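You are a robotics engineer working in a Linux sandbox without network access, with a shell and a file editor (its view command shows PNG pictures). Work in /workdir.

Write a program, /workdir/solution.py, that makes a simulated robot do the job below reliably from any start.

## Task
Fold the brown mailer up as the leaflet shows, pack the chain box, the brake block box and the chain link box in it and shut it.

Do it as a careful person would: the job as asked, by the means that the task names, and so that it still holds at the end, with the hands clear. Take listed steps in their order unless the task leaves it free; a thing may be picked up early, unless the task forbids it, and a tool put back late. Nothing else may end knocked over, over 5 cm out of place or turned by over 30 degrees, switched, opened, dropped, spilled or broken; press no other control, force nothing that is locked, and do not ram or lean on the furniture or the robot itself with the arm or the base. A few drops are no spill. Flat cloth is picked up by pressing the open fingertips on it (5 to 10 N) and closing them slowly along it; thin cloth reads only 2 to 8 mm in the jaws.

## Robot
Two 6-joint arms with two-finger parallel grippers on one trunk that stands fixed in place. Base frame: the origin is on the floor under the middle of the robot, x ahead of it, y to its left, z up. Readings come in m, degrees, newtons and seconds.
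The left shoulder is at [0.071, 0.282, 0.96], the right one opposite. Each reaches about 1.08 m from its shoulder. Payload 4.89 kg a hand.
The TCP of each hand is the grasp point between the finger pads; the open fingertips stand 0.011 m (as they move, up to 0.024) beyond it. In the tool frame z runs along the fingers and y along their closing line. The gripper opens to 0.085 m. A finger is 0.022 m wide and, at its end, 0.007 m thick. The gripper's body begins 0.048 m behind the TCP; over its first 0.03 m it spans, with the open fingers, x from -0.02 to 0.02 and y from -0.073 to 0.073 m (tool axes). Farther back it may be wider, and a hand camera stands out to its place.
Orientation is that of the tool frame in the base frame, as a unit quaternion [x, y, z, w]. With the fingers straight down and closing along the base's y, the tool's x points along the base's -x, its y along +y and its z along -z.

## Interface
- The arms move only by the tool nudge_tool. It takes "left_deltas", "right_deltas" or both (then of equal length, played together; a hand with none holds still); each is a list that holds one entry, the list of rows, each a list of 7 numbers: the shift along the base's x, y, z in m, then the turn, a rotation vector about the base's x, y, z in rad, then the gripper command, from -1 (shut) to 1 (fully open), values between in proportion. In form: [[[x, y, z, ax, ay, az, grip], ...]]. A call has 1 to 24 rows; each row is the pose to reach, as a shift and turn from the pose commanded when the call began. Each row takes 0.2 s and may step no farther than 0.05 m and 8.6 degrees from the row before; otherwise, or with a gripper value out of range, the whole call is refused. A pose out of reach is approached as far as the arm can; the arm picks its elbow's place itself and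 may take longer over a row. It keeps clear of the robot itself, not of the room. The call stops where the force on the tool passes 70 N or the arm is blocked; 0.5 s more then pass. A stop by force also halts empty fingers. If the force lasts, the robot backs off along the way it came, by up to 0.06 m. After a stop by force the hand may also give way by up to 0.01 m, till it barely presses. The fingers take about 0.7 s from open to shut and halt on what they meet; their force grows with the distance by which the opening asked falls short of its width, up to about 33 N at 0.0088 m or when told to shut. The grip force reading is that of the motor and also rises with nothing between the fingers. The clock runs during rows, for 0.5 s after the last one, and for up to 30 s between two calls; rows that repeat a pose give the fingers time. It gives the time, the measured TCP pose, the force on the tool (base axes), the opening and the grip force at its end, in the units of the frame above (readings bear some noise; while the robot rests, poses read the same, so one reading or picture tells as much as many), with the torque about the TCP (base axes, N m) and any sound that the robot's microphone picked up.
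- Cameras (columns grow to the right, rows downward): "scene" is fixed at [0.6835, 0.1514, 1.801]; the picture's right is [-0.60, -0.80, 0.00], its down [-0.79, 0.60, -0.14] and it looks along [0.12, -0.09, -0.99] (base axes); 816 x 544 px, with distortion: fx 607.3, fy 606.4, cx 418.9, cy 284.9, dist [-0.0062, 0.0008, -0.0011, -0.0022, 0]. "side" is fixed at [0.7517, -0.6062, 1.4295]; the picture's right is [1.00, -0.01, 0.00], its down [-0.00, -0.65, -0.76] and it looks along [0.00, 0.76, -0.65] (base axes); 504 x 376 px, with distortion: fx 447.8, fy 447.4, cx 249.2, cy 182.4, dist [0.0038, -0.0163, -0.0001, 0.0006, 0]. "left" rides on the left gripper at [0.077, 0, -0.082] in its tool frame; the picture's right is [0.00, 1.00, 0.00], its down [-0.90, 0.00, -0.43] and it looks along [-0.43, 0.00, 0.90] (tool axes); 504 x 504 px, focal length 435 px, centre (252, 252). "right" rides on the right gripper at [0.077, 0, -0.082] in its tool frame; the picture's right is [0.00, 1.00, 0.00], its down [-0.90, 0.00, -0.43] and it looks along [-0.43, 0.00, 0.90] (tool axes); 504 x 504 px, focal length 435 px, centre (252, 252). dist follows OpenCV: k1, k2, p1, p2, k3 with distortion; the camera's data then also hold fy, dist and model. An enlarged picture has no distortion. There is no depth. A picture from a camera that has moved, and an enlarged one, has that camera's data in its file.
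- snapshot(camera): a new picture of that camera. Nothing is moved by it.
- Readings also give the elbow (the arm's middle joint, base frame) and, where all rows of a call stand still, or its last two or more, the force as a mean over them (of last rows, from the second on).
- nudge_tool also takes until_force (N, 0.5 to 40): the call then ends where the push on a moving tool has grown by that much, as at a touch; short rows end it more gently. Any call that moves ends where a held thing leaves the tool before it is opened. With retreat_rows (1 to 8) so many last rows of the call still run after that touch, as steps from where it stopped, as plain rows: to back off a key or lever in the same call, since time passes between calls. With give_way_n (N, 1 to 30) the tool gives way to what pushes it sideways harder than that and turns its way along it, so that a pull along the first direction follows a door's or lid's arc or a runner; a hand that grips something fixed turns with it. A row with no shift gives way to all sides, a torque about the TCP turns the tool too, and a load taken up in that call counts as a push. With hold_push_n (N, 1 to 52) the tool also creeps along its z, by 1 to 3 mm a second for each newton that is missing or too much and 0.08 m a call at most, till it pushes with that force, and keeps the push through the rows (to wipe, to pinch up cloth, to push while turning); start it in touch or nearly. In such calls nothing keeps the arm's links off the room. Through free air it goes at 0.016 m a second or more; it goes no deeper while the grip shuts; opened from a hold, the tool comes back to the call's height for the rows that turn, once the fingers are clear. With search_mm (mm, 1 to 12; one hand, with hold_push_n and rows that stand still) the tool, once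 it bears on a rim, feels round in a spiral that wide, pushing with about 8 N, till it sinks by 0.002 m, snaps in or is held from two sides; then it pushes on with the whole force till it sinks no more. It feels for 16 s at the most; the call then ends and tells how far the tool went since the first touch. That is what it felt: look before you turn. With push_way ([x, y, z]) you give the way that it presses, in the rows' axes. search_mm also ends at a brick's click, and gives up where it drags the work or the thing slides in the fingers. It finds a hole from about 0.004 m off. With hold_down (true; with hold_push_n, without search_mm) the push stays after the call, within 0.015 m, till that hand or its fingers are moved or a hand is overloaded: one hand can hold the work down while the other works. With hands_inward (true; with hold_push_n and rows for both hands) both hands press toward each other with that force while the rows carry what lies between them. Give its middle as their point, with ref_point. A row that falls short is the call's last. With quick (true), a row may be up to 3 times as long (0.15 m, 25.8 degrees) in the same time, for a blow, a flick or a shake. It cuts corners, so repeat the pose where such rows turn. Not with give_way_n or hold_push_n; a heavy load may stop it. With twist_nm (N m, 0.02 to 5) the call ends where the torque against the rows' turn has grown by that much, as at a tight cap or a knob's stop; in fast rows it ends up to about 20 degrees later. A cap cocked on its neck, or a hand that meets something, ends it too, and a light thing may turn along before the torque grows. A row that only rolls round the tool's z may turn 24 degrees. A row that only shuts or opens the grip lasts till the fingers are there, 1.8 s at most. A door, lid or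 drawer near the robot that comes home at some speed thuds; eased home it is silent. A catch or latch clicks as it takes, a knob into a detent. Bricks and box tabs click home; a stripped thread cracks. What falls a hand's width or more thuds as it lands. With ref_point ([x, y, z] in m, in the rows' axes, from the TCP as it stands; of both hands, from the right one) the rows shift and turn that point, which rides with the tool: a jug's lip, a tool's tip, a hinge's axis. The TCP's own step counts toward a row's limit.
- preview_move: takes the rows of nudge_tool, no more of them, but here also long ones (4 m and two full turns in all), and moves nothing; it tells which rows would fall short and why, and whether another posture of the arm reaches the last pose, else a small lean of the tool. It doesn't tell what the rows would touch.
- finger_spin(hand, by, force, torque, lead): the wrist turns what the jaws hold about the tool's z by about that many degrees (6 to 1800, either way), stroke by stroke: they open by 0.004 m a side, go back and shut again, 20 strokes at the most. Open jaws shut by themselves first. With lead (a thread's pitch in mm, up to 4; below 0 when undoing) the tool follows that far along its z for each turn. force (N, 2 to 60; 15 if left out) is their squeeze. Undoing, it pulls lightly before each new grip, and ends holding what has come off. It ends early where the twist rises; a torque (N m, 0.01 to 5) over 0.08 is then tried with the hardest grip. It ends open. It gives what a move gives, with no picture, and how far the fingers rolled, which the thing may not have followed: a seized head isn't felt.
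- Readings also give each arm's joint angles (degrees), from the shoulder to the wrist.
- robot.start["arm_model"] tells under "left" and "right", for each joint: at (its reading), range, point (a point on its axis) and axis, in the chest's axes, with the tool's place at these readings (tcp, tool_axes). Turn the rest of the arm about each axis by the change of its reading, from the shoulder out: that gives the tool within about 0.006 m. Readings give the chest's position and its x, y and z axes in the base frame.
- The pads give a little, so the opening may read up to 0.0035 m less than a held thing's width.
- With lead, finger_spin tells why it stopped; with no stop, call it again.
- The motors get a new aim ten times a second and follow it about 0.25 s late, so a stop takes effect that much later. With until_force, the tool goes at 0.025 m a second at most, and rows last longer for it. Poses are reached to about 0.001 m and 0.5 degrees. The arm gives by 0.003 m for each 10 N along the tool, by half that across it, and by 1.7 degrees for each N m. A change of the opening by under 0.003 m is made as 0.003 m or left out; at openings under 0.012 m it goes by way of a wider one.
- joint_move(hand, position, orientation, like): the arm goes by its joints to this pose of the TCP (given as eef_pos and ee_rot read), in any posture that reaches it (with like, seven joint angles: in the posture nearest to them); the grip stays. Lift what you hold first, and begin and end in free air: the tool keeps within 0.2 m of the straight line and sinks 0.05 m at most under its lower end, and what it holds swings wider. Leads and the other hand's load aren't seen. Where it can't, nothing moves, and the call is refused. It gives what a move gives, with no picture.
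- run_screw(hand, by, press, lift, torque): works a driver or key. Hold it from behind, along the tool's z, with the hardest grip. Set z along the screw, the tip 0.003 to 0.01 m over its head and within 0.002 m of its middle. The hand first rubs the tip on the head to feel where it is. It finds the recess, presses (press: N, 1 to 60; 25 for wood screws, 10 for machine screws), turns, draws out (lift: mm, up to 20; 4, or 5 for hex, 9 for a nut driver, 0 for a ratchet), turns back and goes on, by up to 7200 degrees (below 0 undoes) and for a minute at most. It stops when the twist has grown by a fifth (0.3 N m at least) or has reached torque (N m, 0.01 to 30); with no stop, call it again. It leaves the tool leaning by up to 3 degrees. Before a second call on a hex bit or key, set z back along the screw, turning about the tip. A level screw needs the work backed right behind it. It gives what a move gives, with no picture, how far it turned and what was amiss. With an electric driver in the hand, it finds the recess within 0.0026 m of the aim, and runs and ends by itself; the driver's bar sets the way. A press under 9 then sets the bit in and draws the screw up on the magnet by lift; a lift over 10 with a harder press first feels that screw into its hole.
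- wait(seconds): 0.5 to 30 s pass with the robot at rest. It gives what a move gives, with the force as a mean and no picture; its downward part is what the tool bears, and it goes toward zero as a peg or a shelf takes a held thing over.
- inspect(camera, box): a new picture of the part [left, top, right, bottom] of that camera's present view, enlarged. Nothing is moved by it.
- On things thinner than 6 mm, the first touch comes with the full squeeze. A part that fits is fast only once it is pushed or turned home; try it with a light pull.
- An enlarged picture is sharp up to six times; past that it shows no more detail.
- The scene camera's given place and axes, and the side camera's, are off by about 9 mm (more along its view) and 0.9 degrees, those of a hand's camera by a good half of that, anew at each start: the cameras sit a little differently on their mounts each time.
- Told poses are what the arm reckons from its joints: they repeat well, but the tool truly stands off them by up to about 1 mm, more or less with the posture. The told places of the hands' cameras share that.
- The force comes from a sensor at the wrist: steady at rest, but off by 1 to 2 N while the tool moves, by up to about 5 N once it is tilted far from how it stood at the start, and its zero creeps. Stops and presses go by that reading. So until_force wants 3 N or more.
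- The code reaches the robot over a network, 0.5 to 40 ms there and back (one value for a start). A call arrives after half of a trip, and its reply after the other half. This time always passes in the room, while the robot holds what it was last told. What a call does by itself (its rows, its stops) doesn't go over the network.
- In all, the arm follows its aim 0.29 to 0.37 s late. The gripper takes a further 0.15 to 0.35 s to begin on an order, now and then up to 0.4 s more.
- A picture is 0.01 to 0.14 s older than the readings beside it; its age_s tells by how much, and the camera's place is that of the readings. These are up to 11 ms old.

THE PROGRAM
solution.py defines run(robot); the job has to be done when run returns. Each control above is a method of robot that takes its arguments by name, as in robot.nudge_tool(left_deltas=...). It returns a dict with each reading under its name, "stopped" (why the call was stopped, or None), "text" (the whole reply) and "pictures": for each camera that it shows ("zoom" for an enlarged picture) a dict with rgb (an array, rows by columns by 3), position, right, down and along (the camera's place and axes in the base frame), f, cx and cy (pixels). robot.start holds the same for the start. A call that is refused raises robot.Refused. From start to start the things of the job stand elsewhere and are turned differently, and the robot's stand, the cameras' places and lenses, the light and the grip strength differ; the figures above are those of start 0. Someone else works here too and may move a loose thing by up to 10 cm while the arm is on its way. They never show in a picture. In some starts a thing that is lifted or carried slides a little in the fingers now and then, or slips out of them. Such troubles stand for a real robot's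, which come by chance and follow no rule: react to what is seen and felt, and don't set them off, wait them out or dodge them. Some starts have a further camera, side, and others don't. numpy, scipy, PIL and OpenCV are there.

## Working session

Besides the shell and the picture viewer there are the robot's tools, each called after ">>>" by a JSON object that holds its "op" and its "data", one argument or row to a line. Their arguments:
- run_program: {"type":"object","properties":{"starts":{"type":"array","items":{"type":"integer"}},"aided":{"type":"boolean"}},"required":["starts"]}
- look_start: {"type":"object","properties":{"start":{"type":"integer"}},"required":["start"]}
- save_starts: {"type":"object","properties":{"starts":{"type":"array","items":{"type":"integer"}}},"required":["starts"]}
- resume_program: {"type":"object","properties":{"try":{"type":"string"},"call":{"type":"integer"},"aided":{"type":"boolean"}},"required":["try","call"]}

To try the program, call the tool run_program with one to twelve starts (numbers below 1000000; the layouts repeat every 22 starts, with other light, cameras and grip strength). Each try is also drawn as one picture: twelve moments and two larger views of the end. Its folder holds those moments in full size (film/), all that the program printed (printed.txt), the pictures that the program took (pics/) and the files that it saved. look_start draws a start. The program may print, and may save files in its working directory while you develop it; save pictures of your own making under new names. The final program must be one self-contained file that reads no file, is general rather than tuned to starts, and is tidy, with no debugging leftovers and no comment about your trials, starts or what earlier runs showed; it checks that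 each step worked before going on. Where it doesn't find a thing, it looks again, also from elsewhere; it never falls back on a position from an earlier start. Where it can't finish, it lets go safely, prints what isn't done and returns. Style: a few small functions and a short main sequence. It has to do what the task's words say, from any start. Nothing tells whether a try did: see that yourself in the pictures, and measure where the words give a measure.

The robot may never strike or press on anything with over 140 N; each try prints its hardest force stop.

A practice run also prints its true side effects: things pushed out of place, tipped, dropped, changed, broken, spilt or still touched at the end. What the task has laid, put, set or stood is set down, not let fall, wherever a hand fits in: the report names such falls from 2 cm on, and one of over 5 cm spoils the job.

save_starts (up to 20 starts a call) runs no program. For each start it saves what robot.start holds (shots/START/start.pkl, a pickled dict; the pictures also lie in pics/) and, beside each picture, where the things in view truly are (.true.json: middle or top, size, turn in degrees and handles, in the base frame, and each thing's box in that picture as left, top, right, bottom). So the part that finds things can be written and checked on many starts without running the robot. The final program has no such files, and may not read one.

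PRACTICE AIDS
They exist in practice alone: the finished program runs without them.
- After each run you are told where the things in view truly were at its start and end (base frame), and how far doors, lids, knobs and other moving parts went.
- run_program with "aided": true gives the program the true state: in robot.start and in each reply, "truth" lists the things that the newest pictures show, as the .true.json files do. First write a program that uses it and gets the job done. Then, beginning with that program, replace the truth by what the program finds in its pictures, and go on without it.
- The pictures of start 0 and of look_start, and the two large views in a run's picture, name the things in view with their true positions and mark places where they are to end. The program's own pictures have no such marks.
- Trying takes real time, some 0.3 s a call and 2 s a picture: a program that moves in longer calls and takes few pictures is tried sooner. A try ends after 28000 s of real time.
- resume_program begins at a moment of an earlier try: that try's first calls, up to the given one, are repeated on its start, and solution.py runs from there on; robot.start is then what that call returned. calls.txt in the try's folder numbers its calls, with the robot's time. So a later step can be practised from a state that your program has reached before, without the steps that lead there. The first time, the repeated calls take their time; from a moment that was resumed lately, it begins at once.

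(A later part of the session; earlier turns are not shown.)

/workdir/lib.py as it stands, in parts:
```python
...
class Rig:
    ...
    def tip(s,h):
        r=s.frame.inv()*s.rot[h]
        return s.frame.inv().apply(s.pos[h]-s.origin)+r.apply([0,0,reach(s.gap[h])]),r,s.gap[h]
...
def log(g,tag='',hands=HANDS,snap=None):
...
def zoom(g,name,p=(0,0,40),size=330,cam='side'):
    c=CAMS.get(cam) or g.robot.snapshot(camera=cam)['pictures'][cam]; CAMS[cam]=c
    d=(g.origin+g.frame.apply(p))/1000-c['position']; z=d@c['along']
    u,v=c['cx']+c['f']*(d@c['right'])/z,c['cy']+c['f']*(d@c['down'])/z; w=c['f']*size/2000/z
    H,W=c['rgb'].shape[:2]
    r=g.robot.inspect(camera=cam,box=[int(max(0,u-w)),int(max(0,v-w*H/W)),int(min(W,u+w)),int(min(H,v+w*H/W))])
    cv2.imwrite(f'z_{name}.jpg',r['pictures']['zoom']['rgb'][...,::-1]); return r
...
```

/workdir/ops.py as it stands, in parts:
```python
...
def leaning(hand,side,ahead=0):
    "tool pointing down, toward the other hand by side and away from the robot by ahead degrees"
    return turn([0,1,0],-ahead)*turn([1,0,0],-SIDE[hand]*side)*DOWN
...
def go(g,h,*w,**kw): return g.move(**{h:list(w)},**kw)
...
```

View /workdir/tmp/m.jpg

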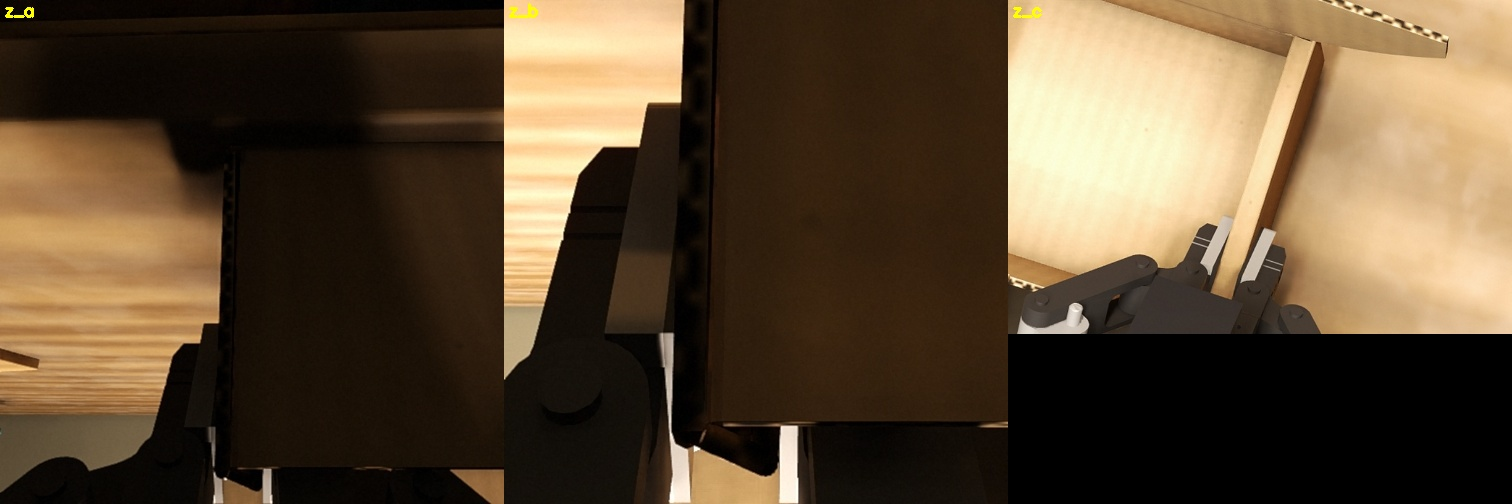

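```bash
cd /workdir && cat lib.py && cat ops.py && cat exp.py && cat mk.sh L M
```

```text
import numpy as np, cv2, time, re
class Stuck(Exception): pass
from scipy.spatial.transform import Rotation as Rot
HANDS=('left','right')
def unit(v):
    v=np.array(v,float); return v/np.linalg.norm(v)
def sin(a): return np.sin(np.radians(a))
def cos(a): return np.cos(np.radians(a))
def aim(z,cam):
    z=unit(z); y=unit(np.cross(z,cam)); return Rot.from_matrix(np.c_[np.cross(y,z),y,z])
def turn(axis,deg): return Rot.from_rotvec(unit(axis)*np.radians(deg))
def reach(gap): return np.interp(gap,[0,15,25,40,55,70,85],[24,24.2,24,22.7,20.4,16.7,11])
class Rig:
    def __init__(s,robot):
        s.robot=robot; s.last=robot.start
        s.origin=np.array([0,0,740.]); s.frame=Rot.identity()
        s.pos={};s.rot={};s.gap={}
        for h in HANDS:
            s.sync(h); s.gap[h]=min(85,s.last[h+'_opening']*1000)
            if s.gap[h]<5: s.gap[h]=0
    def sync(s,h):
        s.pos[h]=np.array(s.last[h+'_eef_pos'])*1000; s.rot[h]=Rot.from_quat(s.last[h+'_ee_rot'])
    def tip(s,h):
        r=s.frame.inv()*s.rot[h]
        return s.frame.inv().apply(s.pos[h]-s.origin)+r.apply([0,0,reach(s.gap[h])]),r,s.gap[h]
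    def real(s,h):
        r=s.frame.inv()*Rot.from_quat(s.last[h+'_ee_rot'])
        return s.frame.inv().apply(np.array(s.last[h+'_eef_pos'])*1000-s.origin)+r.apply([0,0,reach(s.last[h+'_opening']*1000)])
    def force(s,h): return s.frame.inv().apply(s.last[h+'_ft_force'])
    def tcp(s,p,r,gap):
        return s.origin+s.frame.apply(np.array(p,float)-r.apply([0,0,reach(gap)])),s.frame*r
    def move(s,speed=150,spin=40,**kw):
        paths={h:kw.pop(h) for h in HANDS if h in kw}
        paths={h:(w if isinstance(w,list) else [w]) for h,w in paths.items()}
        rows={h:[] for h in paths}; cur={h:s.tip(h) for h in paths}
        for i in range(max(map(len,paths.values()))):
            nxt={}
            for h,w in paths.items():
                t=tuple(w[min(i,len(w)-1)])+(None,None)
                nxt[h]=[cur[h][k] if t[k] is None else t[k] for k in range(3)]; nxt[h][0]=np.array(nxt[h][0],float)
            n=int(np.ceil(max(max(np.linalg.norm(nxt[h][0]-cur[h][0])/(speed*.2),np.degrees((nxt[h][1]*cur[h][1].inv()).magnitude())/(spin*.2),1) for h in paths)-1e-6))
            for h in paths:
                (p,r,g),(P,R,G)=cur[h],nxt[h]; w=(R*r.inv()).as_rotvec()
                for t in np.arange(1,n+1)/n:
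                    gg=g+(G-g)*t
                    rows[h].append((*s.tcp(p+(P-p)*t,Rot.from_rotvec(w*t)*r,gg),gg))
            cur=nxt
        total=len(next(iter(rows.values()))); a=0; again=0
        while a<total:
            args={h+'_deltas':[[[*map(float,(p-s.pos[h])/1000),*map(float,(r*s.rot[h].inv()).as_rotvec()),float(np.clip(g/42.5-1,-1,1))] for p,r,g in w[a:a+24]]] for h,w in rows.items()}
            s.last=s.robot.nudge_tool(**args,**kw)
            for h,w in rows.items(): s.pos[h],s.rot[h],s.gap[h]=w[a:a+24][-1]
            extra=[l for l in s.last['text'].split('\n') if not l.startswith(('left_','right_','chest','time','stops so')) and 'joints allow' not in l and 'as much as was asked' not in l]
            if extra: say('   >>',extra)
            if s.last['stopped'] or 'out of reach' in s.last['text']:
                for h in rows: s.sync(h)
                if 'held thing' in s.last['text'] and again<5:
                    a+=int(re.search(r'in row (\d+)',s.last['text'])[1])-1; again+=1; continue
                if 'as much as was asked' in s.last['text']: return False
                raise Stuck(s.last['stopped'] or 'out of reach')
            a+=24
        return True
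    def jump(s,h,p,r,**kw):
        P,R=s.tcp(p,r,s.gap[h])
        s.last=s.robot.joint_move(hand=h,position=list(P/1000),orientation=list(R.as_quat()),**kw)
        s.pos[h],s.rot[h]=P,R
# ---- dev
np.set_printoptions(precision=1,suppress=True,linewidth=200)
def true_frame(g,truth=None):
    T={t['name']:t for t in truth or g.last['truth']}; m=T['brown mailer']
    g.origin=np.array([*m['centre'][:2],.74])*1000; g.frame=turn([0,0,1],m['yaw']+90)
def log(g,tag='',hands=HANDS,snap=None):
    r=g.robot.snapshot(camera=snap) if snap else g.last
    o=f"{tag}@{g.last['time']:.0f}"
    f=lambda v:','.join(f'{round(x)}' for x in v)
    for h in HANDS:
        if h in hands and g.real(h)[2]<200: o+=f" {h[0].upper()}({f(g.real(h))}) F({f(g.force(h))})"+(f" o{g.last[h+'_opening']*1000:.1f}" if g.last[h+'_opening']>.0005 else '')
    n={}
    for t in r.get('truth',[]):
        if 'now' in t: n[''.join(w[0] for w in t['name'].split()[2:])]=str(round(t['now']))
        elif t['name']=='brown mailer': n['M']="%.0f,%.0f,%.0f"%tuple(np.round(g.frame.inv().apply(np.array(t['centre'])*1000-g.origin))+0)+f"y{t['yaw']+90:.0f}t{t['tilt']}"
    say(o,*[f'{k}={v}' for k,v in sorted(n.items()) if STATE.get(k,'0')!=v]); STATE.update(n)
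STATE={}
def zoom(g,name,p=(0,0,40),size=330,cam='side'):
    c=CAMS.get(cam) or g.robot.snapshot(camera=cam)['pictures'][cam]; CAMS[cam]=c
    d=(g.origin+g.frame.apply(p))/1000-c['position']; z=d@c['along']
    u,v=c['cx']+c['f']*(d@c['right'])/z,c['cy']+c['f']*(d@c['down'])/z; w=c['f']*size/2000/z
    H,W=c['rgb'].shape[:2]
    r=g.robot.inspect(camera=cam,box=[int(max(0,u-w)),int(max(0,v-w*H/W)),int(min(W,u+w)),int(min(H,v+w*H/W))])
    cv2.imwrite(f'z_{name}.jpg',r['pictures']['zoom']['rgb'][...,::-1]); return r
CAMS={}
def say(*a):
    with open('log.txt','a') as f: print(*a,file=f)
def run(robot):
    g=Rig(robot); g.last=robot.wait(seconds=.5); true_frame(g); log(g,'start')
    try: main(g)
    except Stuck as e: log(g,f'STUCK {e}')
DOWN=aim([0,0,-1],[-1,0,0])
SIDE={'left':1,'right':-1}
OTHER={'left':'right','right':'left'}
def V(*a): return np.array(a,float)
def leaning(hand,side,ahead=0):
    "tool pointing down, toward the other hand by side and away from the robot by ahead degrees"
    return turn([0,1,0],-ahead)*turn([1,0,0],-SIDE[hand]*side)*DOWN
def edgewise(hand,side=0): return turn([1,0,0],-SIDE[hand]*side)*aim([0,0,-1],[0,-SIDE[hand],0])
def go(g,h,*w,**kw): return g.move(**{h:list(w)},**kw)
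def dwell(g,seconds): g.last=g.robot.wait(seconds=seconds)
def hold(g,h,xy,R,force=30):
    go(g,h,((*xy,45),R,0),((*xy,13),))
    go(g,h,*[(None,)]*7,hold_push_n=force,push_way=[0,0,-1],hold_down=True)
    f=g.force(h)*[.3,.3,0]
    go(g,h,*[(g.tip(h)[0]+f,)]*3,hold_push_n=force,push_way=[0,0,-1],hold_down=True)
def release(g,h,up=30):
    go(g,h,(g.tip(h)[0]+[0,0,up],)); g.sync(h)
def drag(g,h,path,force=12,gap=85):
    "path: (x,y,yaw) poses of the mailer in the base frame"
    go(g,h,((0,0,150),DOWN,gap),((0,0,8),))
    go(g,h,*[(None,)]*4,hold_push_n=force)
    z=g.tip(h)[0][2]
    go(g,h,*[(g.frame.inv().apply(V(x,y,g.origin[2]+z)-g.origin),g.frame.inv()*turn([0,0,1],a)*DOWN) for x,y,a in path],hold_push_n=force,speed=80,spin=25)
    g.sync(h); release(g,h,30); true_frame(g); log(g,f'dragged {g.origin}')
def back_wall(g):
    RH=aim([1,.35,-1.1],[-1,0,0]); RP=leaning('right',25,10); RL=leaning('left',56)
    g.move(left=[((100,150,120),DOWN,0),((255,150,50),RL),((255,115,12),)],right=[(g.tip('right')[0],RP,0),((-112,-30,60),),((-112,-30,12),)])
    go(g,'right',((-111,-30,-11),),speed=20); log(g,'rock',())
    go(g,'left',((255,60,12),))
    go(g,'right',((-112,-30,15),),speed=30); go(g,'right',((-60,-10,60),RH)); log(g,'off',())
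    hold(g,'right',(-27,0),RH); log(g,'hold')
    def Q(a,r=198): return (V(56.5+r*cos(a)+12.5*sin(min(a,90)),60,max(12,1.5+r*sin(a)-np.interp(a,[0,90,130],[25,25,0]))),)
    for A in ((10,20,30,40),(50,60,70,80,90),(100,110,120,130,136)):
        go(g,'left',*[Q(a) for a in A]); log(g,f'Q{A[-1]}','left')
    go(g,'left',*[Q(a) for a in range(130,45,-10)],(Q(50)[0]+[0,160,0],)); log(g,'rel')
def front_wall(g):
    release(g,'right'); RH=leaning('right',35,5)
    g.move(left=[((-50,230,150),DOWN,0),((-150,45,60),)],right=[((-20,-10,50),),((20,-20,50),RH)])
    hold(g,'right',(25,-20),RH); true_frame(g); log(g,'hold','right')
    def P(a,r=55):
        R=leaning('left',0,np.interp(a,[40,100],[35,0]))
        return (V(-56.5-r*cos(a)-1.5*sin(a),45,1.5+r*sin(a)-1.5*cos(a))+R.apply([11,0,0]),R)
    go(g,'left',P(10,82),P(-9,82),P(-10,70)); log(g,'under','left')
    go(g,'left',*[P(a,np.interp(a,[0,40],[64,55])) for a in range(1,142,10)]); dwell(g,10); log(g,'141','left')
    go(g,'left',*[P(a) for a in (120,100,80,65)],P(60,95)); log(g,'rel',())
def ear(g,h,e):
    "e=-1 front, +1 back"
    s=SIDE[h]
    P=lambda x,y,az=0,z=18:(V(e*x,s*y,z),turn([0,0,1],s*e*az)*leaning(h,56),0)
    go(g,h,P(95,185,0,40),P(95,126))
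    go(g,h,P(62,126),P(42,120),P(28,106,10),P(22,88,15),P(22,70,18),P(28,55,18),P(38,46,18),speed=80); dwell(g,1.5); log(g,'ear2',h)
    go(g,h,P(28,55,18),P(22,70,18),P(24,120,10),P(30,185,0,40)); log(g,'ear3',())
def lift_edge(g,h,edge,way,hinge,axis,angle,R,bite=2.5,force=6,off=(0,0,0)):
    way=unit([*way,0]); p=V(*edge,0)-way*16+off
    go(g,h,(p+[0,0,40],R,0),(p+[0,0,5],))
    go(g,h,(p-[0,0,4],),until_force=3,speed=10)
    p[2]=g.real(h)[2]+.4
    go(g,h,(p+way*2,))
    go(g,h,*[(None,)]*6,hold_push_n=force,push_way=list(g.frame.apply(way))); log(g,'edge',h); g.sync(h)
    p=g.tip(h)[0]; c=V(*edge,0)-hinge
    return lambda a: (p-c+turn(axis,a).apply(c+way*bite*min(1,a/6)),)
def preset(g,h):
    s=SIDE[h]; o=OTHER[h]; way=V(0,-s,0); R=edgewise(h); RH=leaning(o,32,0)
    g.move(**{o:[((5,s*20,100),RH,0),((5,s*125,100),)],h:[((0,s*258,90),),((0,s*258,90),R,0)]})
    hold(g,o,(5,s*125),RH); true_frame(g); log(g,'pin',o)
    arc=lift_edge(g,h,(0,s*242),way[:2],V(0,s*169.7,1.5),[s,0,0],40,R,bite=2.5,force=5)
    p=g.tip(h)[0]; off=V(0,p[1]-s*253,p[2])
    go(g,h,*[arc(a) for a in (1.5,3,5,8,12,16,20,25,30,36,42,48,54,60)]); log(g,'S60',h)
    go(g,h,(g.tip(h)[0]+[0,s*50,5],)); g.sync(h)
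    W=edgewise(h,40)
    P=lambda y,z:(V(0,s*y,z)+off-W.apply([11,0,0]),W,0)
    A=lambda a,r:P(166.3+r*cos(a),1.5+r*sin(a))
    go(g,h,P(255,30),P(250,15),P(228,15),A(25,64),A(40,62),A(54,60),A(52,45),A(48,30),A(41,20.4))
    go(g,h,*[A(a,r) for a,r in ((55,21.5),(70,22.5),(85,23),(100,23.5),(118,24))],speed=30); dwell(g,4); log(g,'iron',h)
    go(g,h,P(200,30),P(250,50),P(280,90)); log(g,'out',())
def prop(g,h):
    s=SIDE[h]; R=leaning(h,20)
    P=lambda x,y,z:(V(x,s*y,z),R,0)
    go(g,h,P(-110,260,110),P(-110,65,55),P(-70,65,55)); log(g,'prop',h)
    go(g,h,P(-110,65,55),P(-110,260,90)); log(g,'propped',())
def grip_ear(g,h,wall=60):
    s=SIDE[h]; H=V(56.5,0,1.5)
    def P(a,up=0,gap=0):
        T=turn([0,1,0],90-a); R=leaning(h,0,14)
        return (H+T.apply(V(-24,s*90,9)-R.apply([0,0,up])),T*R,gap)
    go(g,h,P(wall,85,30),P(wall,30,30),P(wall,30,12),P(wall,30,12),P(wall,0,12)); go(g,h,P(wall),(None,),(None,)); log(g,'grip',h)
    go(g,h,*[P(a,-1) for a in np.linspace(wall,92,5)])
    go(g,h,*[(None,)]*7,hold_push_n=25,push_way=[0,0,-1],hold_down=True); log(g,'held',h); true_frame(g)
def side_raise(g,h):
    s=SIDE[h]; R=edgewise(h); X=-10
    go(g,h,((X,s*250,100),edgewise(h,25),0),((X,s*198,8),),((X,s*190,2.5),R))
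    go(g,h,((X,s*175,2.5),),until_force=4,speed=10); log(g,'edge',h); g.sync(h)
    p=g.tip(h)[0]; c=V(0,p[1]-s*104.3,3)
    A=lambda a:(p-c+turn([s,0,0],a).apply(c-[0,s*2*min(1,a/2),0]),)
    for Q in ((1,2,4,7,10,15,20),(26,32,38,44),(50,56,62,70),(76,82)):
        go(g,h,*[A(a) for a in Q]); log(g,f'r{Q[-1]}',h)
    dwell(g,3)
    go(g,h,((X,s*150,90),),((X,s*260,80),)); log(g,'rel',())
def side_roll(g,h):
    s=SIDE[h]; X=-8
    def P(y,z,lean=45,gap=58):
        R=leaning(h,lean,10)
        return (V(X,s*y,z)-R.apply([0,s*gap/2,0]),R,gap)
    go(g,h,P(270,50),P(205,25),P(165,40),P(135,45)); log(g,'a',h)
    go(g,h,P(115,55),P(96,58)); log(g,'b',h)
    go(g,h,P(96,56,30),P(96,53,15,56),P(96,50,0,50)); log(g,'c',h)
    for G in (35,22,14,10,6):
        go(g,h,P(95.5 if G>10 else 90+G/2,46,0,G),(None,),speed=40); log(g,f'g{G}',h)
    zoom(g,h+'3',(0,s*80,60),330)
def main(g):
    h='right'; s=-1
    go(g,h,(None,None,13),(None,)); 
    go(g,h,((-25,s*89.5,45),leaning(h,0,40))); go(g,h,(None,None,0),(None,),(None,)); log(g,'lean',h)
    r=g.robot.snapshot(camera='right'); cv2.imwrite('z_a.jpg',r['pictures']['right']['rgb'][...,::-1])
    zoom(g,'b',(-50,-90,70),50,'right'); zoom(g,'c',(0,-90,40),200,'scene')
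    r=g.robot.snapshot(camera='scene')
    for t in r['truth']:
        if 'right' in t['name'] or 'front' in t['name']: say(t['name'],g.frame.inv().apply(np.array(t['centre'])*1000-g.origin),{k:v for k,v in t.items() if k not in('name','box','centre')})
cat lib.py ops.py ${1:-exp.py} > solution.py
#!/bin/sh
# show log(s) of the last N runs
for d in $(ls -d /workdir/runs/* | sort -V | tail -${1:-1}); do echo "== $d"; cat $d/log.txt; done
#!/usr/bin/env python3
# montage of z_*.jpg of the last run (or given files) -> tmp/m.jpg
import sys,glob,cv2,numpy as np,os
fs=sys.argv[1:] or sorted(glob.glob(sorted(glob.glob('/workdir/runs/*'))[-1]+'/z_*.jpg'),key=os.path.getmtime)
ims=[cv2.imread(f) for f in fs]; W=504
ims=[cv2.resize(i,(W,int(i.shape[0]*W/i.shape[1]))) for i in ims]; H=max(i.shape[0] for i in ims)
ims=[np.pad(i,((0,H-i.shape[0]),(0,0),(0,0))) for i in ims]
for i,f in zip(ims,fs): cv2.putText(i,os.path.basename(f)[:-4],(4,16),0,.55,(0,255,255),2)
n=min(3,len(ims)) if len(ims)!=4 else 2
while len(ims)%n: ims.append(ims[0]*0)
cv2.imwrite('/workdir/tmp/m.jpg',np.vstack([np.hstack(ims[i:i+n]) for i in range(0,len(ims),n)]))
```

```bash
cd /workdir && ls; ls runs 2>/dev/null | tail -20; ls tries 2>/dev/null | tail
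```

```text
L
M
exp.py
lib.py
mk.sh
ops.py
pics
rect.py
runs
shots
solution.py
start0
tmp
truth.py
026_start12
027_start12
028_start12
029_start12
030_start12
031_start12
032_start12
033_start12
034_start1
034_start15
034_start5
034_start8
035_start12
036_start12
037_start12
038_start12
039_start12
040_start12
041_start12
042_start12
```

```bash
cd /workdir && for r in 039 040 041 042; do echo == $r; cat runs/${r}_start12/log.txt; done; ls runs/042_start12 runs/042_start12/*; ./M
```

```text
== 039
start@221 L(31,90,6) F(-7,1,24) o2.9 R(-110,-259,90) F(0,0,-1) M=0,0,2y-1t0 bw=92 fw=82 l=-2 lbe=89 lfe=92 liw=24 llw=-1 lwt=44 rbe=89 riw=23 rwt=44
edge@228 R(-10,-181,2) F(-1,-2,0) riw=27 row=1 rwt=67
r20@230 R(-9,-175,28) F(-1,-4,0) riw=24 row=21 rwt=60
r44@232 R(-9,-157,54) F(-1,-3,0) riw=23 row=45 rwt=46
r70@233 R(-10,-128,72) F(0,-4,1) riw=20 rlw=-3 row=72 rwt=38
r82@234 R(-10,-113,75) F(-1,-5,1) riw=18 rlw=-6 row=84 rwt=28
rel@240 M=0,0,1y-1t0 l=-4
a@244 R(-12,-116,66) F(-2,-3,0) o58.7 M=1,0,2y-1t0 rwt=32
b@246 R(-11,-77,78) F(-1,-3,-1) o58.7 lbe=88 riw=25 rlw=-3 row=86 rwt=46
c@248 R(-8,-71,51) F(0,1,2) o49.3 M=1,0,1y-1t0 bw=91 rbe=90 riw=54 rlw=-2 row=90 rwt=70
g35@249 R(-8,-78,46) F(0,2,2) o35.6 riw=69 rwt=71
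g22@250 R(-8,-84,46) F(1,3,0) o22.3 riw=86
   >> ['stopped in row 2 (right hand): the held thing left the tool; the commanded pose is now the measured one']
g14@253 R(-8,-88,46) F(-1,0,0) o15.1 M=1,0,2y-1t0 riw=101 row=89 rwt=68
   >> ['stopped in row 2 (right hand): the held thing left the tool; the commanded pose is now the measured one']
g10@255 R(-8,-90,46) F(2,-1,0) o10.1 riw=110 row=90 rwt=69
g6@257 R(-8,-90,46) F(1,0,0) o9.7 riw=111
== 040
start@258 L(31,90,5) F(-4,1,25) o3.2 R(-9,-90,46) F(1,0,0) o9.4 M=0,0,2y-1t0 bw=91 lbe=88 lfe=92 lwt=44 rbe=90 rfe=90 riw=111 rlw=-2 row=90 rwt=69
shut@264 R(-9,-90,46) F(-1,-1,1) o9.4
down@265 R(-9,-90,46) F(-1,-4,9) o9.7 M=0,0,1y-1t0
None
down@267 R(-9,-90,44) F(-2,-3,18) o9.4
None
down@268 R(-9,-90,44) F(-4,-7,26) o9.4
None
down@269 R(-8,-90,41) F(-4,-8,29) o9.7
None
open@272 R(-9,-89,26) F(0,1,1) o16.9 liw=24 riw=105
open@273 R(-10,-90,26) F(-1,0,2) o40.7 rfe=89 riw=95 row=89 rwt=67
dict_keys(['stopped', 'text', 'time', 'left_eef_pos', 'left_ee_rot', 'left_ft_force', 'left_still pressing with', 'left_torque', 'left_opening', 'left_grip_force', 'left_joint angles', 'left_elbow', 'right_eef_pos', 'right_ee_rot', 'right_ft_force', 'right_torque', 'right_opening', 'right_grip_force', 'right_joint angles', 'right_elbow', "right joints allow a turn about the tool's z of", 'chest position', 'chest axes', 'truth', 'pictures'])
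== 041
start@258 L(31,90,5) F(-4,1,25) o3.2 R(-9,-90,46) F(1,0,0) o9.4 M=0,0,2y-1t0 bw=91 lbe=88 lfe=92 liw=24 lwt=44 rfe=90 riw=111 rlw=-2 row=90 rwt=69
loose@259 R(-9,-90,46) F(-1,2,2) o13.3 M=0,0,1y-1t0 riw=106 rwt=68
lean@260 R(20,-89,32) F(-1,1,2) o13.0 M=0,-1,1y0t0 rwt=70
touch@262 R(20,-88,17) F(-2,0,4) o13.7 riw=107
down@264 R(20,-88,16) F(-2,1,15) o13.7 riw=106
down@266 R(20,-88,16) F(-4,-3,30) o13.7
shut@268 R(20,-89,16) F(-4,-2,30) o13.3
down@270 R(20,-89,16) F(-5,-4,39) o13.3 riw=107
open@272 R(20,-90,24) F(0,0,1) o16.6 riw=108 rwt=69
open@273 R(20,-90,24) F(0,1,1) o40.3 M=0,-1,2y0t0
== 042
start@258 L(31,90,5) F(-4,1,25) o3.2 R(-9,-90,46) F(1,0,0) o9.4 M=0,0,2y-1t0 bw=91 lbe=88 lfe=92 liw=24 lwt=44 rfe=90 riw=111 rlw=-2 row=90 rwt=69
lean@262 R(-25,-91,46) F(0,-2,4) o9.7 M=0,0,1y-1t0 fw=82 riw=112 rwt=68
brown mailer right front ear [-36.4 -90.6  40. ] {'handles': [[0.648, 0.123, 0.779]], 'moves': 'turns', 'axis': [-0.15, 0.0, 0.99], 'pivot': [0.603, 0.123, 0.778], 'now': 89.7, 'shut_open': [90.0, 0.0]}
brown mailer right wall top [  0.6 -90.   76. ] {'moves': 'turns', 'axis': [-1.0, 0.01, 0.0], 'pivot': [0.665, 0.119, 0.815], 'now': 68.2, 'shut_open': [90.0, 0.0]}
brown mailer right inner wall [  0.5 -87.   41. ] {'handles': [[0.665, 0.126, 0.753]], 'moves': 'turns', 'axis': [-1.0, 0.01, 0.0], 'pivot': [0.665, 0.126, 0.817], 'now': 111.7, 'shut_open': [90.0, 0.0]}
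brown mailer right outer wall [  0.6 -94.   38. ] {'moves': 'turns', 'axis': [-1.0, 0.01, 0.0], 'pivot': [0.665, 0.119, 0.742], 'now': 90.0, 'shut_open': [90.0, 0.0]}
brown mailer left front ear [-37.5  88.4  40. ] {'handles': [[0.65, 0.301, 0.779]], 'moves': 'turns', 'axis': [0.15, 0.0, -0.99], 'pivot': [0.605, 0.303, 0.778], 'now': 91.9, 'shut_open': [90.0, 0.0]}
brown mailer front wall [-62.   -1.1  37. ] {'moves': 'turns', 'axis': [0.01, 1.0, 0.0], 'pivot': [0.609, 0.213, 0.741], 'now': 81.5, 'shut_open': [90.0, 0.0]}
runs/042_start12/calls.txt
runs/042_start12/film.png
runs/042_start12/log.txt
runs/042_start12/printed.txt
runs/042_start12/solution.py
runs/042_start12/z_a.jpg
runs/042_start12/z_b.jpg
runs/042_start12/z_c.jpg

runs/042_start12:
calls.txt
film
film.png
log.txt
pics
printed.txt
solution.py
z_a.jpg
z_b.jpg
z_c.jpg

runs/042_start12/film:
00_255s.png
01_255s.png
02_263s.png
03_263s.png
04_263s.png
05_263s.png
06_263s.png
07_263s.png
08_263s.png
09_263s.png
10_263s.png
11_263s.png

runs/042_start12/pics:
148_right.json
148_right.png
149_right.json
149_right.png
150_zoom.json
150_zoom.png
151_scene.json
151_scene.png
152_zoom.json
152_zoom.png
153_scene.json
153_scene.png
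```

View /workdir/tmp/m.jpg

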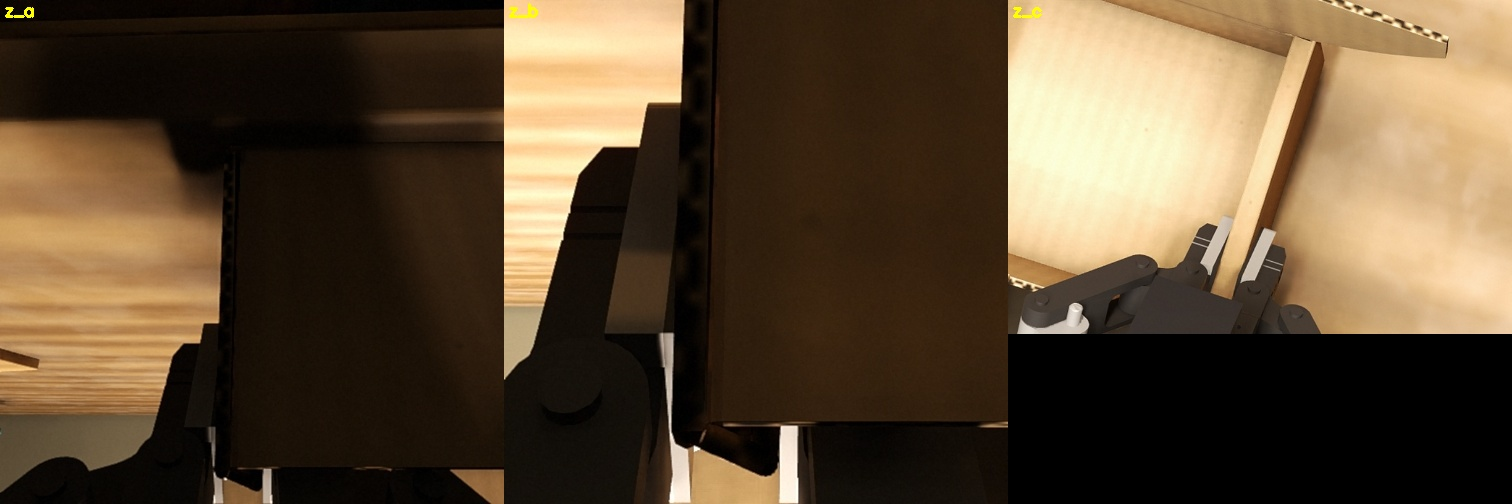

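```bash
cd /workdir && cat > exp.py <<'E'
def main(g):
    h='right'; s=-1; o='left'
    go(g,h,(None,None,13),(None,)); 
    go(g,h,((-25,s*89.5,45),leaning(h,0,40))); go(g,h,(None,None,0),(None,),(None,)); log(g,'lean',h)
    go(g,o,(None,None,14),(None,),(g.tip(o)[0]+[-20,0,85],)); log(g,'let go',o)
    R=leaning(o,25,-10)
    go(g,o,((10,40,120),R,0),((25,-84,100),),((25,-84,85),)); log(g,'over',o)
    go(g,o,((25,-84,70),),until_force=5,speed=10); log(g,'touch')
    for F in (10,20,30,45):
        go(g,o,*[(None,)]*6,hold_push_n=F,push_way=[0,0,-1]); log(g,f'F{F}')
    zoom(g,'a',(0,-90,60),250)
E
sh mk.sh
```

```text
(no output)
```

>>> {"op": "resume_program", "data": {
  "try": "039_start12",
  "call": 108,
  "aided": true
}}

```text
start 12: the program ran to its end; ended at 281 s after 13 calls; force stops 0; side effects: mailer lid is still touched; mailer right side is still touched; mailer right inner is still touched; mailer front is still touched; mailer right roll is still touched; picture: runs/043_start12/film.png
truly, at the start (base frame, m): brown mailer middle [0.752, 0.211, 0.741], turned -90.0 degrees; chain box middle [0.687, -0.18, 0.758], turned 104.0 degrees; brown mailer inside top [0.756, 0.211, 0.743], turned -90.0 degrees; brake block box middle [0.772, -0.157, 0.758], turned 99.0 degrees; chain link box middle [0.857, -0.148, 0.757], turned 106.0 degrees; brown mailer left front ear middle [0.661, 0.326, 0.741], turned to -0.0 degrees (shut 90.0, open 0.0); brown mailer front wall middle [0.66, 0.211, 0.741], turned to 0.0 degrees (shut 90.0, open 0.0); brown mailer left outer wall middle [0.752, 0.341, 0.741], turned to -0.0 degrees (shut 90.0, open 0.0); brown mailer left wall top middle [0.752, 0.381, 0.741], turned to 0.0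 degrees (shut 90.0, open 0.0); order board middle [0.773, -0.162, 0.744], turned 102.0 degrees; brown mailer left inner wall middle [0.752, 0.42, 0.741], turned to 0.0 degrees (shut 90.0, open 0.0); brown mailer right front ear middle [0.661, 0.096, 0.741], turned to -0.0 degrees (shut 90.0, open 0.0); brown mailer left back ear middle [0.844, 0.327, 0.741], turned to 0.0 degrees (shut 90.0, open 0.0); brown mailer back wall middle [0.846, 0.212, 0.741], turned to -0.0 degrees (shut 90.0, open 0.0); brown mailer right outer wall middle [0.753, 0.081, 0.741], turned to -0.0 degrees (shut 90.0, open 0.0); brown mailer right inner wall middle [0.753, 0.002, 0.741], turned to 0.0 degrees (shut 90.0, open 0.0)
truly, at the end (base frame, m): brown mailer middle [0.668, 0.212, 0.742], turned -92.0 degrees; chain box middle [0.687, -0.18, 0.758], turned 104.0 degrees; brown mailer inside top [0.672, 0.212, 0.743], turned -92.0 degrees; brake block box middle [0.772, -0.157, 0.758], turned 99.0 degrees; chain link box middle [0.857, -0.148, 0.757], turned 106.0 degrees; brown mailer right front ear middle [0.629, 0.123, 0.78], turned to 89.6 degrees (shut 90.0, open 0.0); brown mailer right wall top middle [0.665, 0.122, 0.816], turned to 66.8 degrees (shut 90.0, open 0.0); brown mailer right inner wall middle [0.665, 0.125, 0.781], turned to 113.2 degrees (shut 90.0, open 0.0); brown mailer right outer wall middle [0.665, 0.118, 0.778], turned to 90.0 degrees (shut 90.0, open 0.0); brown mailer right back ear middle [0.702, 0.12, 0.78], turned to 89.6 degrees (shut 90.0, open 0.0); brown mailer right lid wing middle [0.749, 0.1, 0.865], turned to -1.4 degrees (shut 90.0, open 0.0); brown mailer back wall middle [0.73, 0.209, 0.778], turned to 81.6 degrees (shut 90.0, open 0.0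); brown mailer front wall middle [0.607, 0.214, 0.777], turned to 81.6 degrees (shut 90.0, open 0.0); brown mailer lid middle [0.753, 0.209, 0.866], turned to -9.6 degrees (shut 90.0, open 0.0); brown mailer tuck flap middle [0.78, 0.208, 0.949], turned to 0.3 degrees (shut 90.0, open 0.0); brown mailer left back ear middle [0.708, 0.301, 0.78], turned to 87.9 degrees (shut 90.0, open 0.0)
truly, parts that move: brown mailer left front ear turns from 90 (shut) to 0 (open) degrees: -0 at the start, -0 to 91.9 on the way, 91.9 at the end; brown mailer front wall turns from 90 (shut) to 0 (open) degrees: 0 at the start, 0 to 81.6 on the way, 81.6 at the end; brown mailer left outer wall turns from 90 (shut) to 0 (open) degrees: -0 at the start, -0 to 0.1 on the way, 0 at the end; brown mailer left wall top turns from 90 (shut) to 0 (open) degrees: 0 at the start, 0 to 44.1 on the way, 44.1 at the end; brown mailer left inner wall turns from 90 (shut) to 0 (open) degrees: 0 at the start, 0 to 23.6 on the way, 23.6 at the end; brown mailer right front ear turns from 90 (shut) to 0 (open) degrees: -0 at the start, -0 to 89.7 on the way, 89.6 at the end; brown mailer left back ear turns from 90 (shut) to 0 (open) degrees: 0 at the start, 0 to 88.4 on the way, 87.9 at the end; brown mailer back wall turns from 90 (shut) to 0 (open) degrees: -0 at the start, -0 to 91.1 on the way, 81.6 at the end
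```

```bash
cd /workdir && ./L
```

```text
== /workdir/runs/043_start12
start@258 L(31,90,5) F(-4,1,25) o3.2 R(-9,-90,46) F(1,0,0) o9.4 M=0,0,2y-1t0 bw=91 lbe=88 lfe=92 liw=24 lwt=44 rfe=90 riw=111 rlw=-2 row=90 rwt=69
lean@262 R(-24,-90,45) F(2,-1,4) o9.4 M=0,0,1y-1t0 fw=82 riw=112 rwt=68
let go@269 L(9,90,78) F(-1,0,-2) o12.2 M=0,1,2y-1t0 l=-1 llw=-1 riw=115 rwt=65
over@272 L(24,-84,77) F(-3,4,10) M=1,1,2y-1t0 bw=82 l=-8 rlw=-1
touch@273 L(24,-83,76) F(-1,3,2) R(-24,-90,45) F(0,-1,4) o9.4 M=1,0,2y-2t0
F10@275 L(24,-83,75) F(0,5,8) R(-24,-90,45) F(1,-1,2) o9.4 M=2,0,2y-2t0 bw=81
F20@277 L(25,-82,69) F(-2,6,18) R(-24,-91,45) F(1,-2,2) o9.4 M=2,-1,2y-2t0 l=-9
F30@279 L(25,-82,69) F(-3,6,28) R(-24,-91,45) F(3,-3,2) o9.4 riw=114
F45@281 L(25,-82,68) F(-9,6,44) R(-24,-91,45) F(4,-2,2) o9.4 bw=82 l=-10 riw=113 rwt=67
```

```bash
cd /workdir && cat > exp.py <<'E'
def main(g):
    h='right'; s=-1; o='left'
    go(g,h,(None,None,0),(None,),(None,)); log(g,'shut',h)
    go(g,o,(None,None,14),(None,),(g.tip(o)[0]+[-20,0,85],)); log(g,'let go',o)
    R=leaning(o,40,20)
    go(g,o,((-90,90,100),R,0),((-90,0,55),),((-76,0,55),)); log(g,'over',o)
    for x in (-73,-71,-69,-68,-67):
        go(g,o,((x,0,55),),speed=10); log(g,'push')
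    for F in (10,20,30):
        go(g,h,*[(None,)]*6,hold_push_n=F,push_way=[0,0,-1]); log(g,f'F{F}')
    zoom(g,'a',(0,-90,60),250)
    go(g,h,(None,None,40),(None,),(None,)); log(g,'open',h)
E
sh mk.sh
```

```text
(no output)
```

>>> {"op": "resume_program", "data": {
  "try": "039_start12",
  "call": 108,
  "aided": true
}}

```text
start 12: the program ran to its end; ended at 281 s after 15 calls; force stops 0; side effects: none; picture: runs/044_start12/film.png
truly, at the start (base frame, m): brown mailer middle [0.752, 0.211, 0.741], turned -90.0 degrees; chain box middle [0.687, -0.18, 0.758], turned 104.0 degrees; brown mailer inside top [0.756, 0.211, 0.743], turned -90.0 degrees; brake block box middle [0.772, -0.157, 0.758], turned 99.0 degrees; chain link box middle [0.857, -0.148, 0.757], turned 106.0 degrees; brown mailer left front ear middle [0.661, 0.326, 0.741], turned to -0.0 degrees (shut 90.0, open 0.0); brown mailer front wall middle [0.66, 0.211, 0.741], turned to 0.0 degrees (shut 90.0, open 0.0); brown mailer left outer wall middle [0.752, 0.341, 0.741], turned to -0.0 degrees (shut 90.0, open 0.0); brown mailer left wall top middle [0.752, 0.381, 0.741], turned to 0.0 degrees (shut 90.0, open 0.0); order board middle [0.773, -0.162, 0.744], turned 102.0 degrees; brown mailer left inner wall middle [0.752, 0.42, 0.741], turned to 0.0 degrees (shut 90.0, open 0.0); brown mailer right front ear middle [0.661, 0.096, 0.741], turned to -0.0 degrees (shut 90.0, open 0.0); brown mailer left back ear middle [0.844, 0.327, 0.741], turned to 0.0 degrees (shut 90.0, open 0.0); brown mailer back wall middle [0.846, 0.212, 0.741], turned to -0.0 degrees (shut 90.0, open 0.0); brown mailer right outer wall middle [0.753, 0.081, 0.741], turned to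 -0.0 degrees (shut 90.0, open 0.0); brown mailer right inner wall middle [0.753, 0.002, 0.741], turned to 0.0 degrees (shut 90.0, open 0.0)
truly, at the end (base frame, m): brown mailer middle [0.669, 0.214, 0.741], turned -92.0 degrees; chain box middle [0.687, -0.18, 0.758], turned 104.0 degrees; brown mailer inside top [0.673, 0.213, 0.743], turned -92.0 degrees; brake block box middle [0.772, -0.157, 0.758], turned 99.0 degrees; chain link box middle [0.857, -0.148, 0.757], turned 106.0 degrees; brown mailer right inner wall middle [0.666, 0.127, 0.78], turned to 100.7 degrees (shut 90.0, open 0.0); brown mailer right outer wall middle [0.666, 0.12, 0.778], turned to 89.7 degrees (shut 90.0, open 0.0); brown mailer right front ear middle [0.634, 0.124, 0.778], turned to 89.5 degrees (shut 90.0, open 0.0); brown mailer right wall top middle [0.666, 0.123, 0.815], turned to 78.6 degrees (shut 90.0, open 0.0); brown mailer front wall middle [0.611, 0.215, 0.778], turned to 87.7 degrees (shut 90.0, open 0.0); brown mailer left front ear middle [0.639, 0.303, 0.778], turned to 91.9 degrees (shut 90.0, open 0.0); brown mailer right lid wing middle [0.73, 0.103, 0.869], turned to -1.4 degrees (shut 90.0, open 0.0); brown mailer back wall middle [0.727, 0.212, 0.778], turned to 87.0 degrees (shut 90.0, open 0.0); brown mailer left back ear middle [0.704, 0.304, 0.778], turned to 87.0 degrees (shut 90.0, open 0.0); brown mailer lid middle [0.733, 0.212, 0.869], turned to -0.8 degrees (shut 90.0, open 0.0); brown mailer left outer wall middle [0.672, 0.343, 0.742], turned to 0.3 degrees (shut 90.0, open 0.0)
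truly, parts that move: brown mailer left front ear turns from 90 (shut) to 0 (open) degrees: -0 at the start, -0 to 91.9 on the way, 91.9 at the end; brown mailer front wall turns from 90 (shut) to 0 (open) degrees: 0 at the start, 0 to 87.7 on the way, 87.7 at the end; brown mailer left outer wall turns from 90 (shut) to 0 (open) degrees: -0 at the start, -0 to 0.3 on the way, 0.3 at the end; brown mailer left wall top turns from 90 (shut) to 0 (open) degrees: 0 at the start, 0 to 44.1 on the way, 44.1 at the end; brown mailer left inner wall turns from 90 (shut) to 0 (open) degrees: 0 at the start, 0 to 23.6 on the way, 23.6 at the end; brown mailer right front ear turns from 90 (shut) to 0 (open) degrees: -0 at the start, -0 to 90 on the way, 89.5 at the end; brown mailer left back ear turns from 90 (shut) to 0 (open) degrees: 0 at the start, 0 to 88.4 on the way, 87 at the end; brown mailer back wall turns from 90 (shut) to 0 (open) degrees: -0 at the start, -0 to 91.1 on the way, 87 at the end
```

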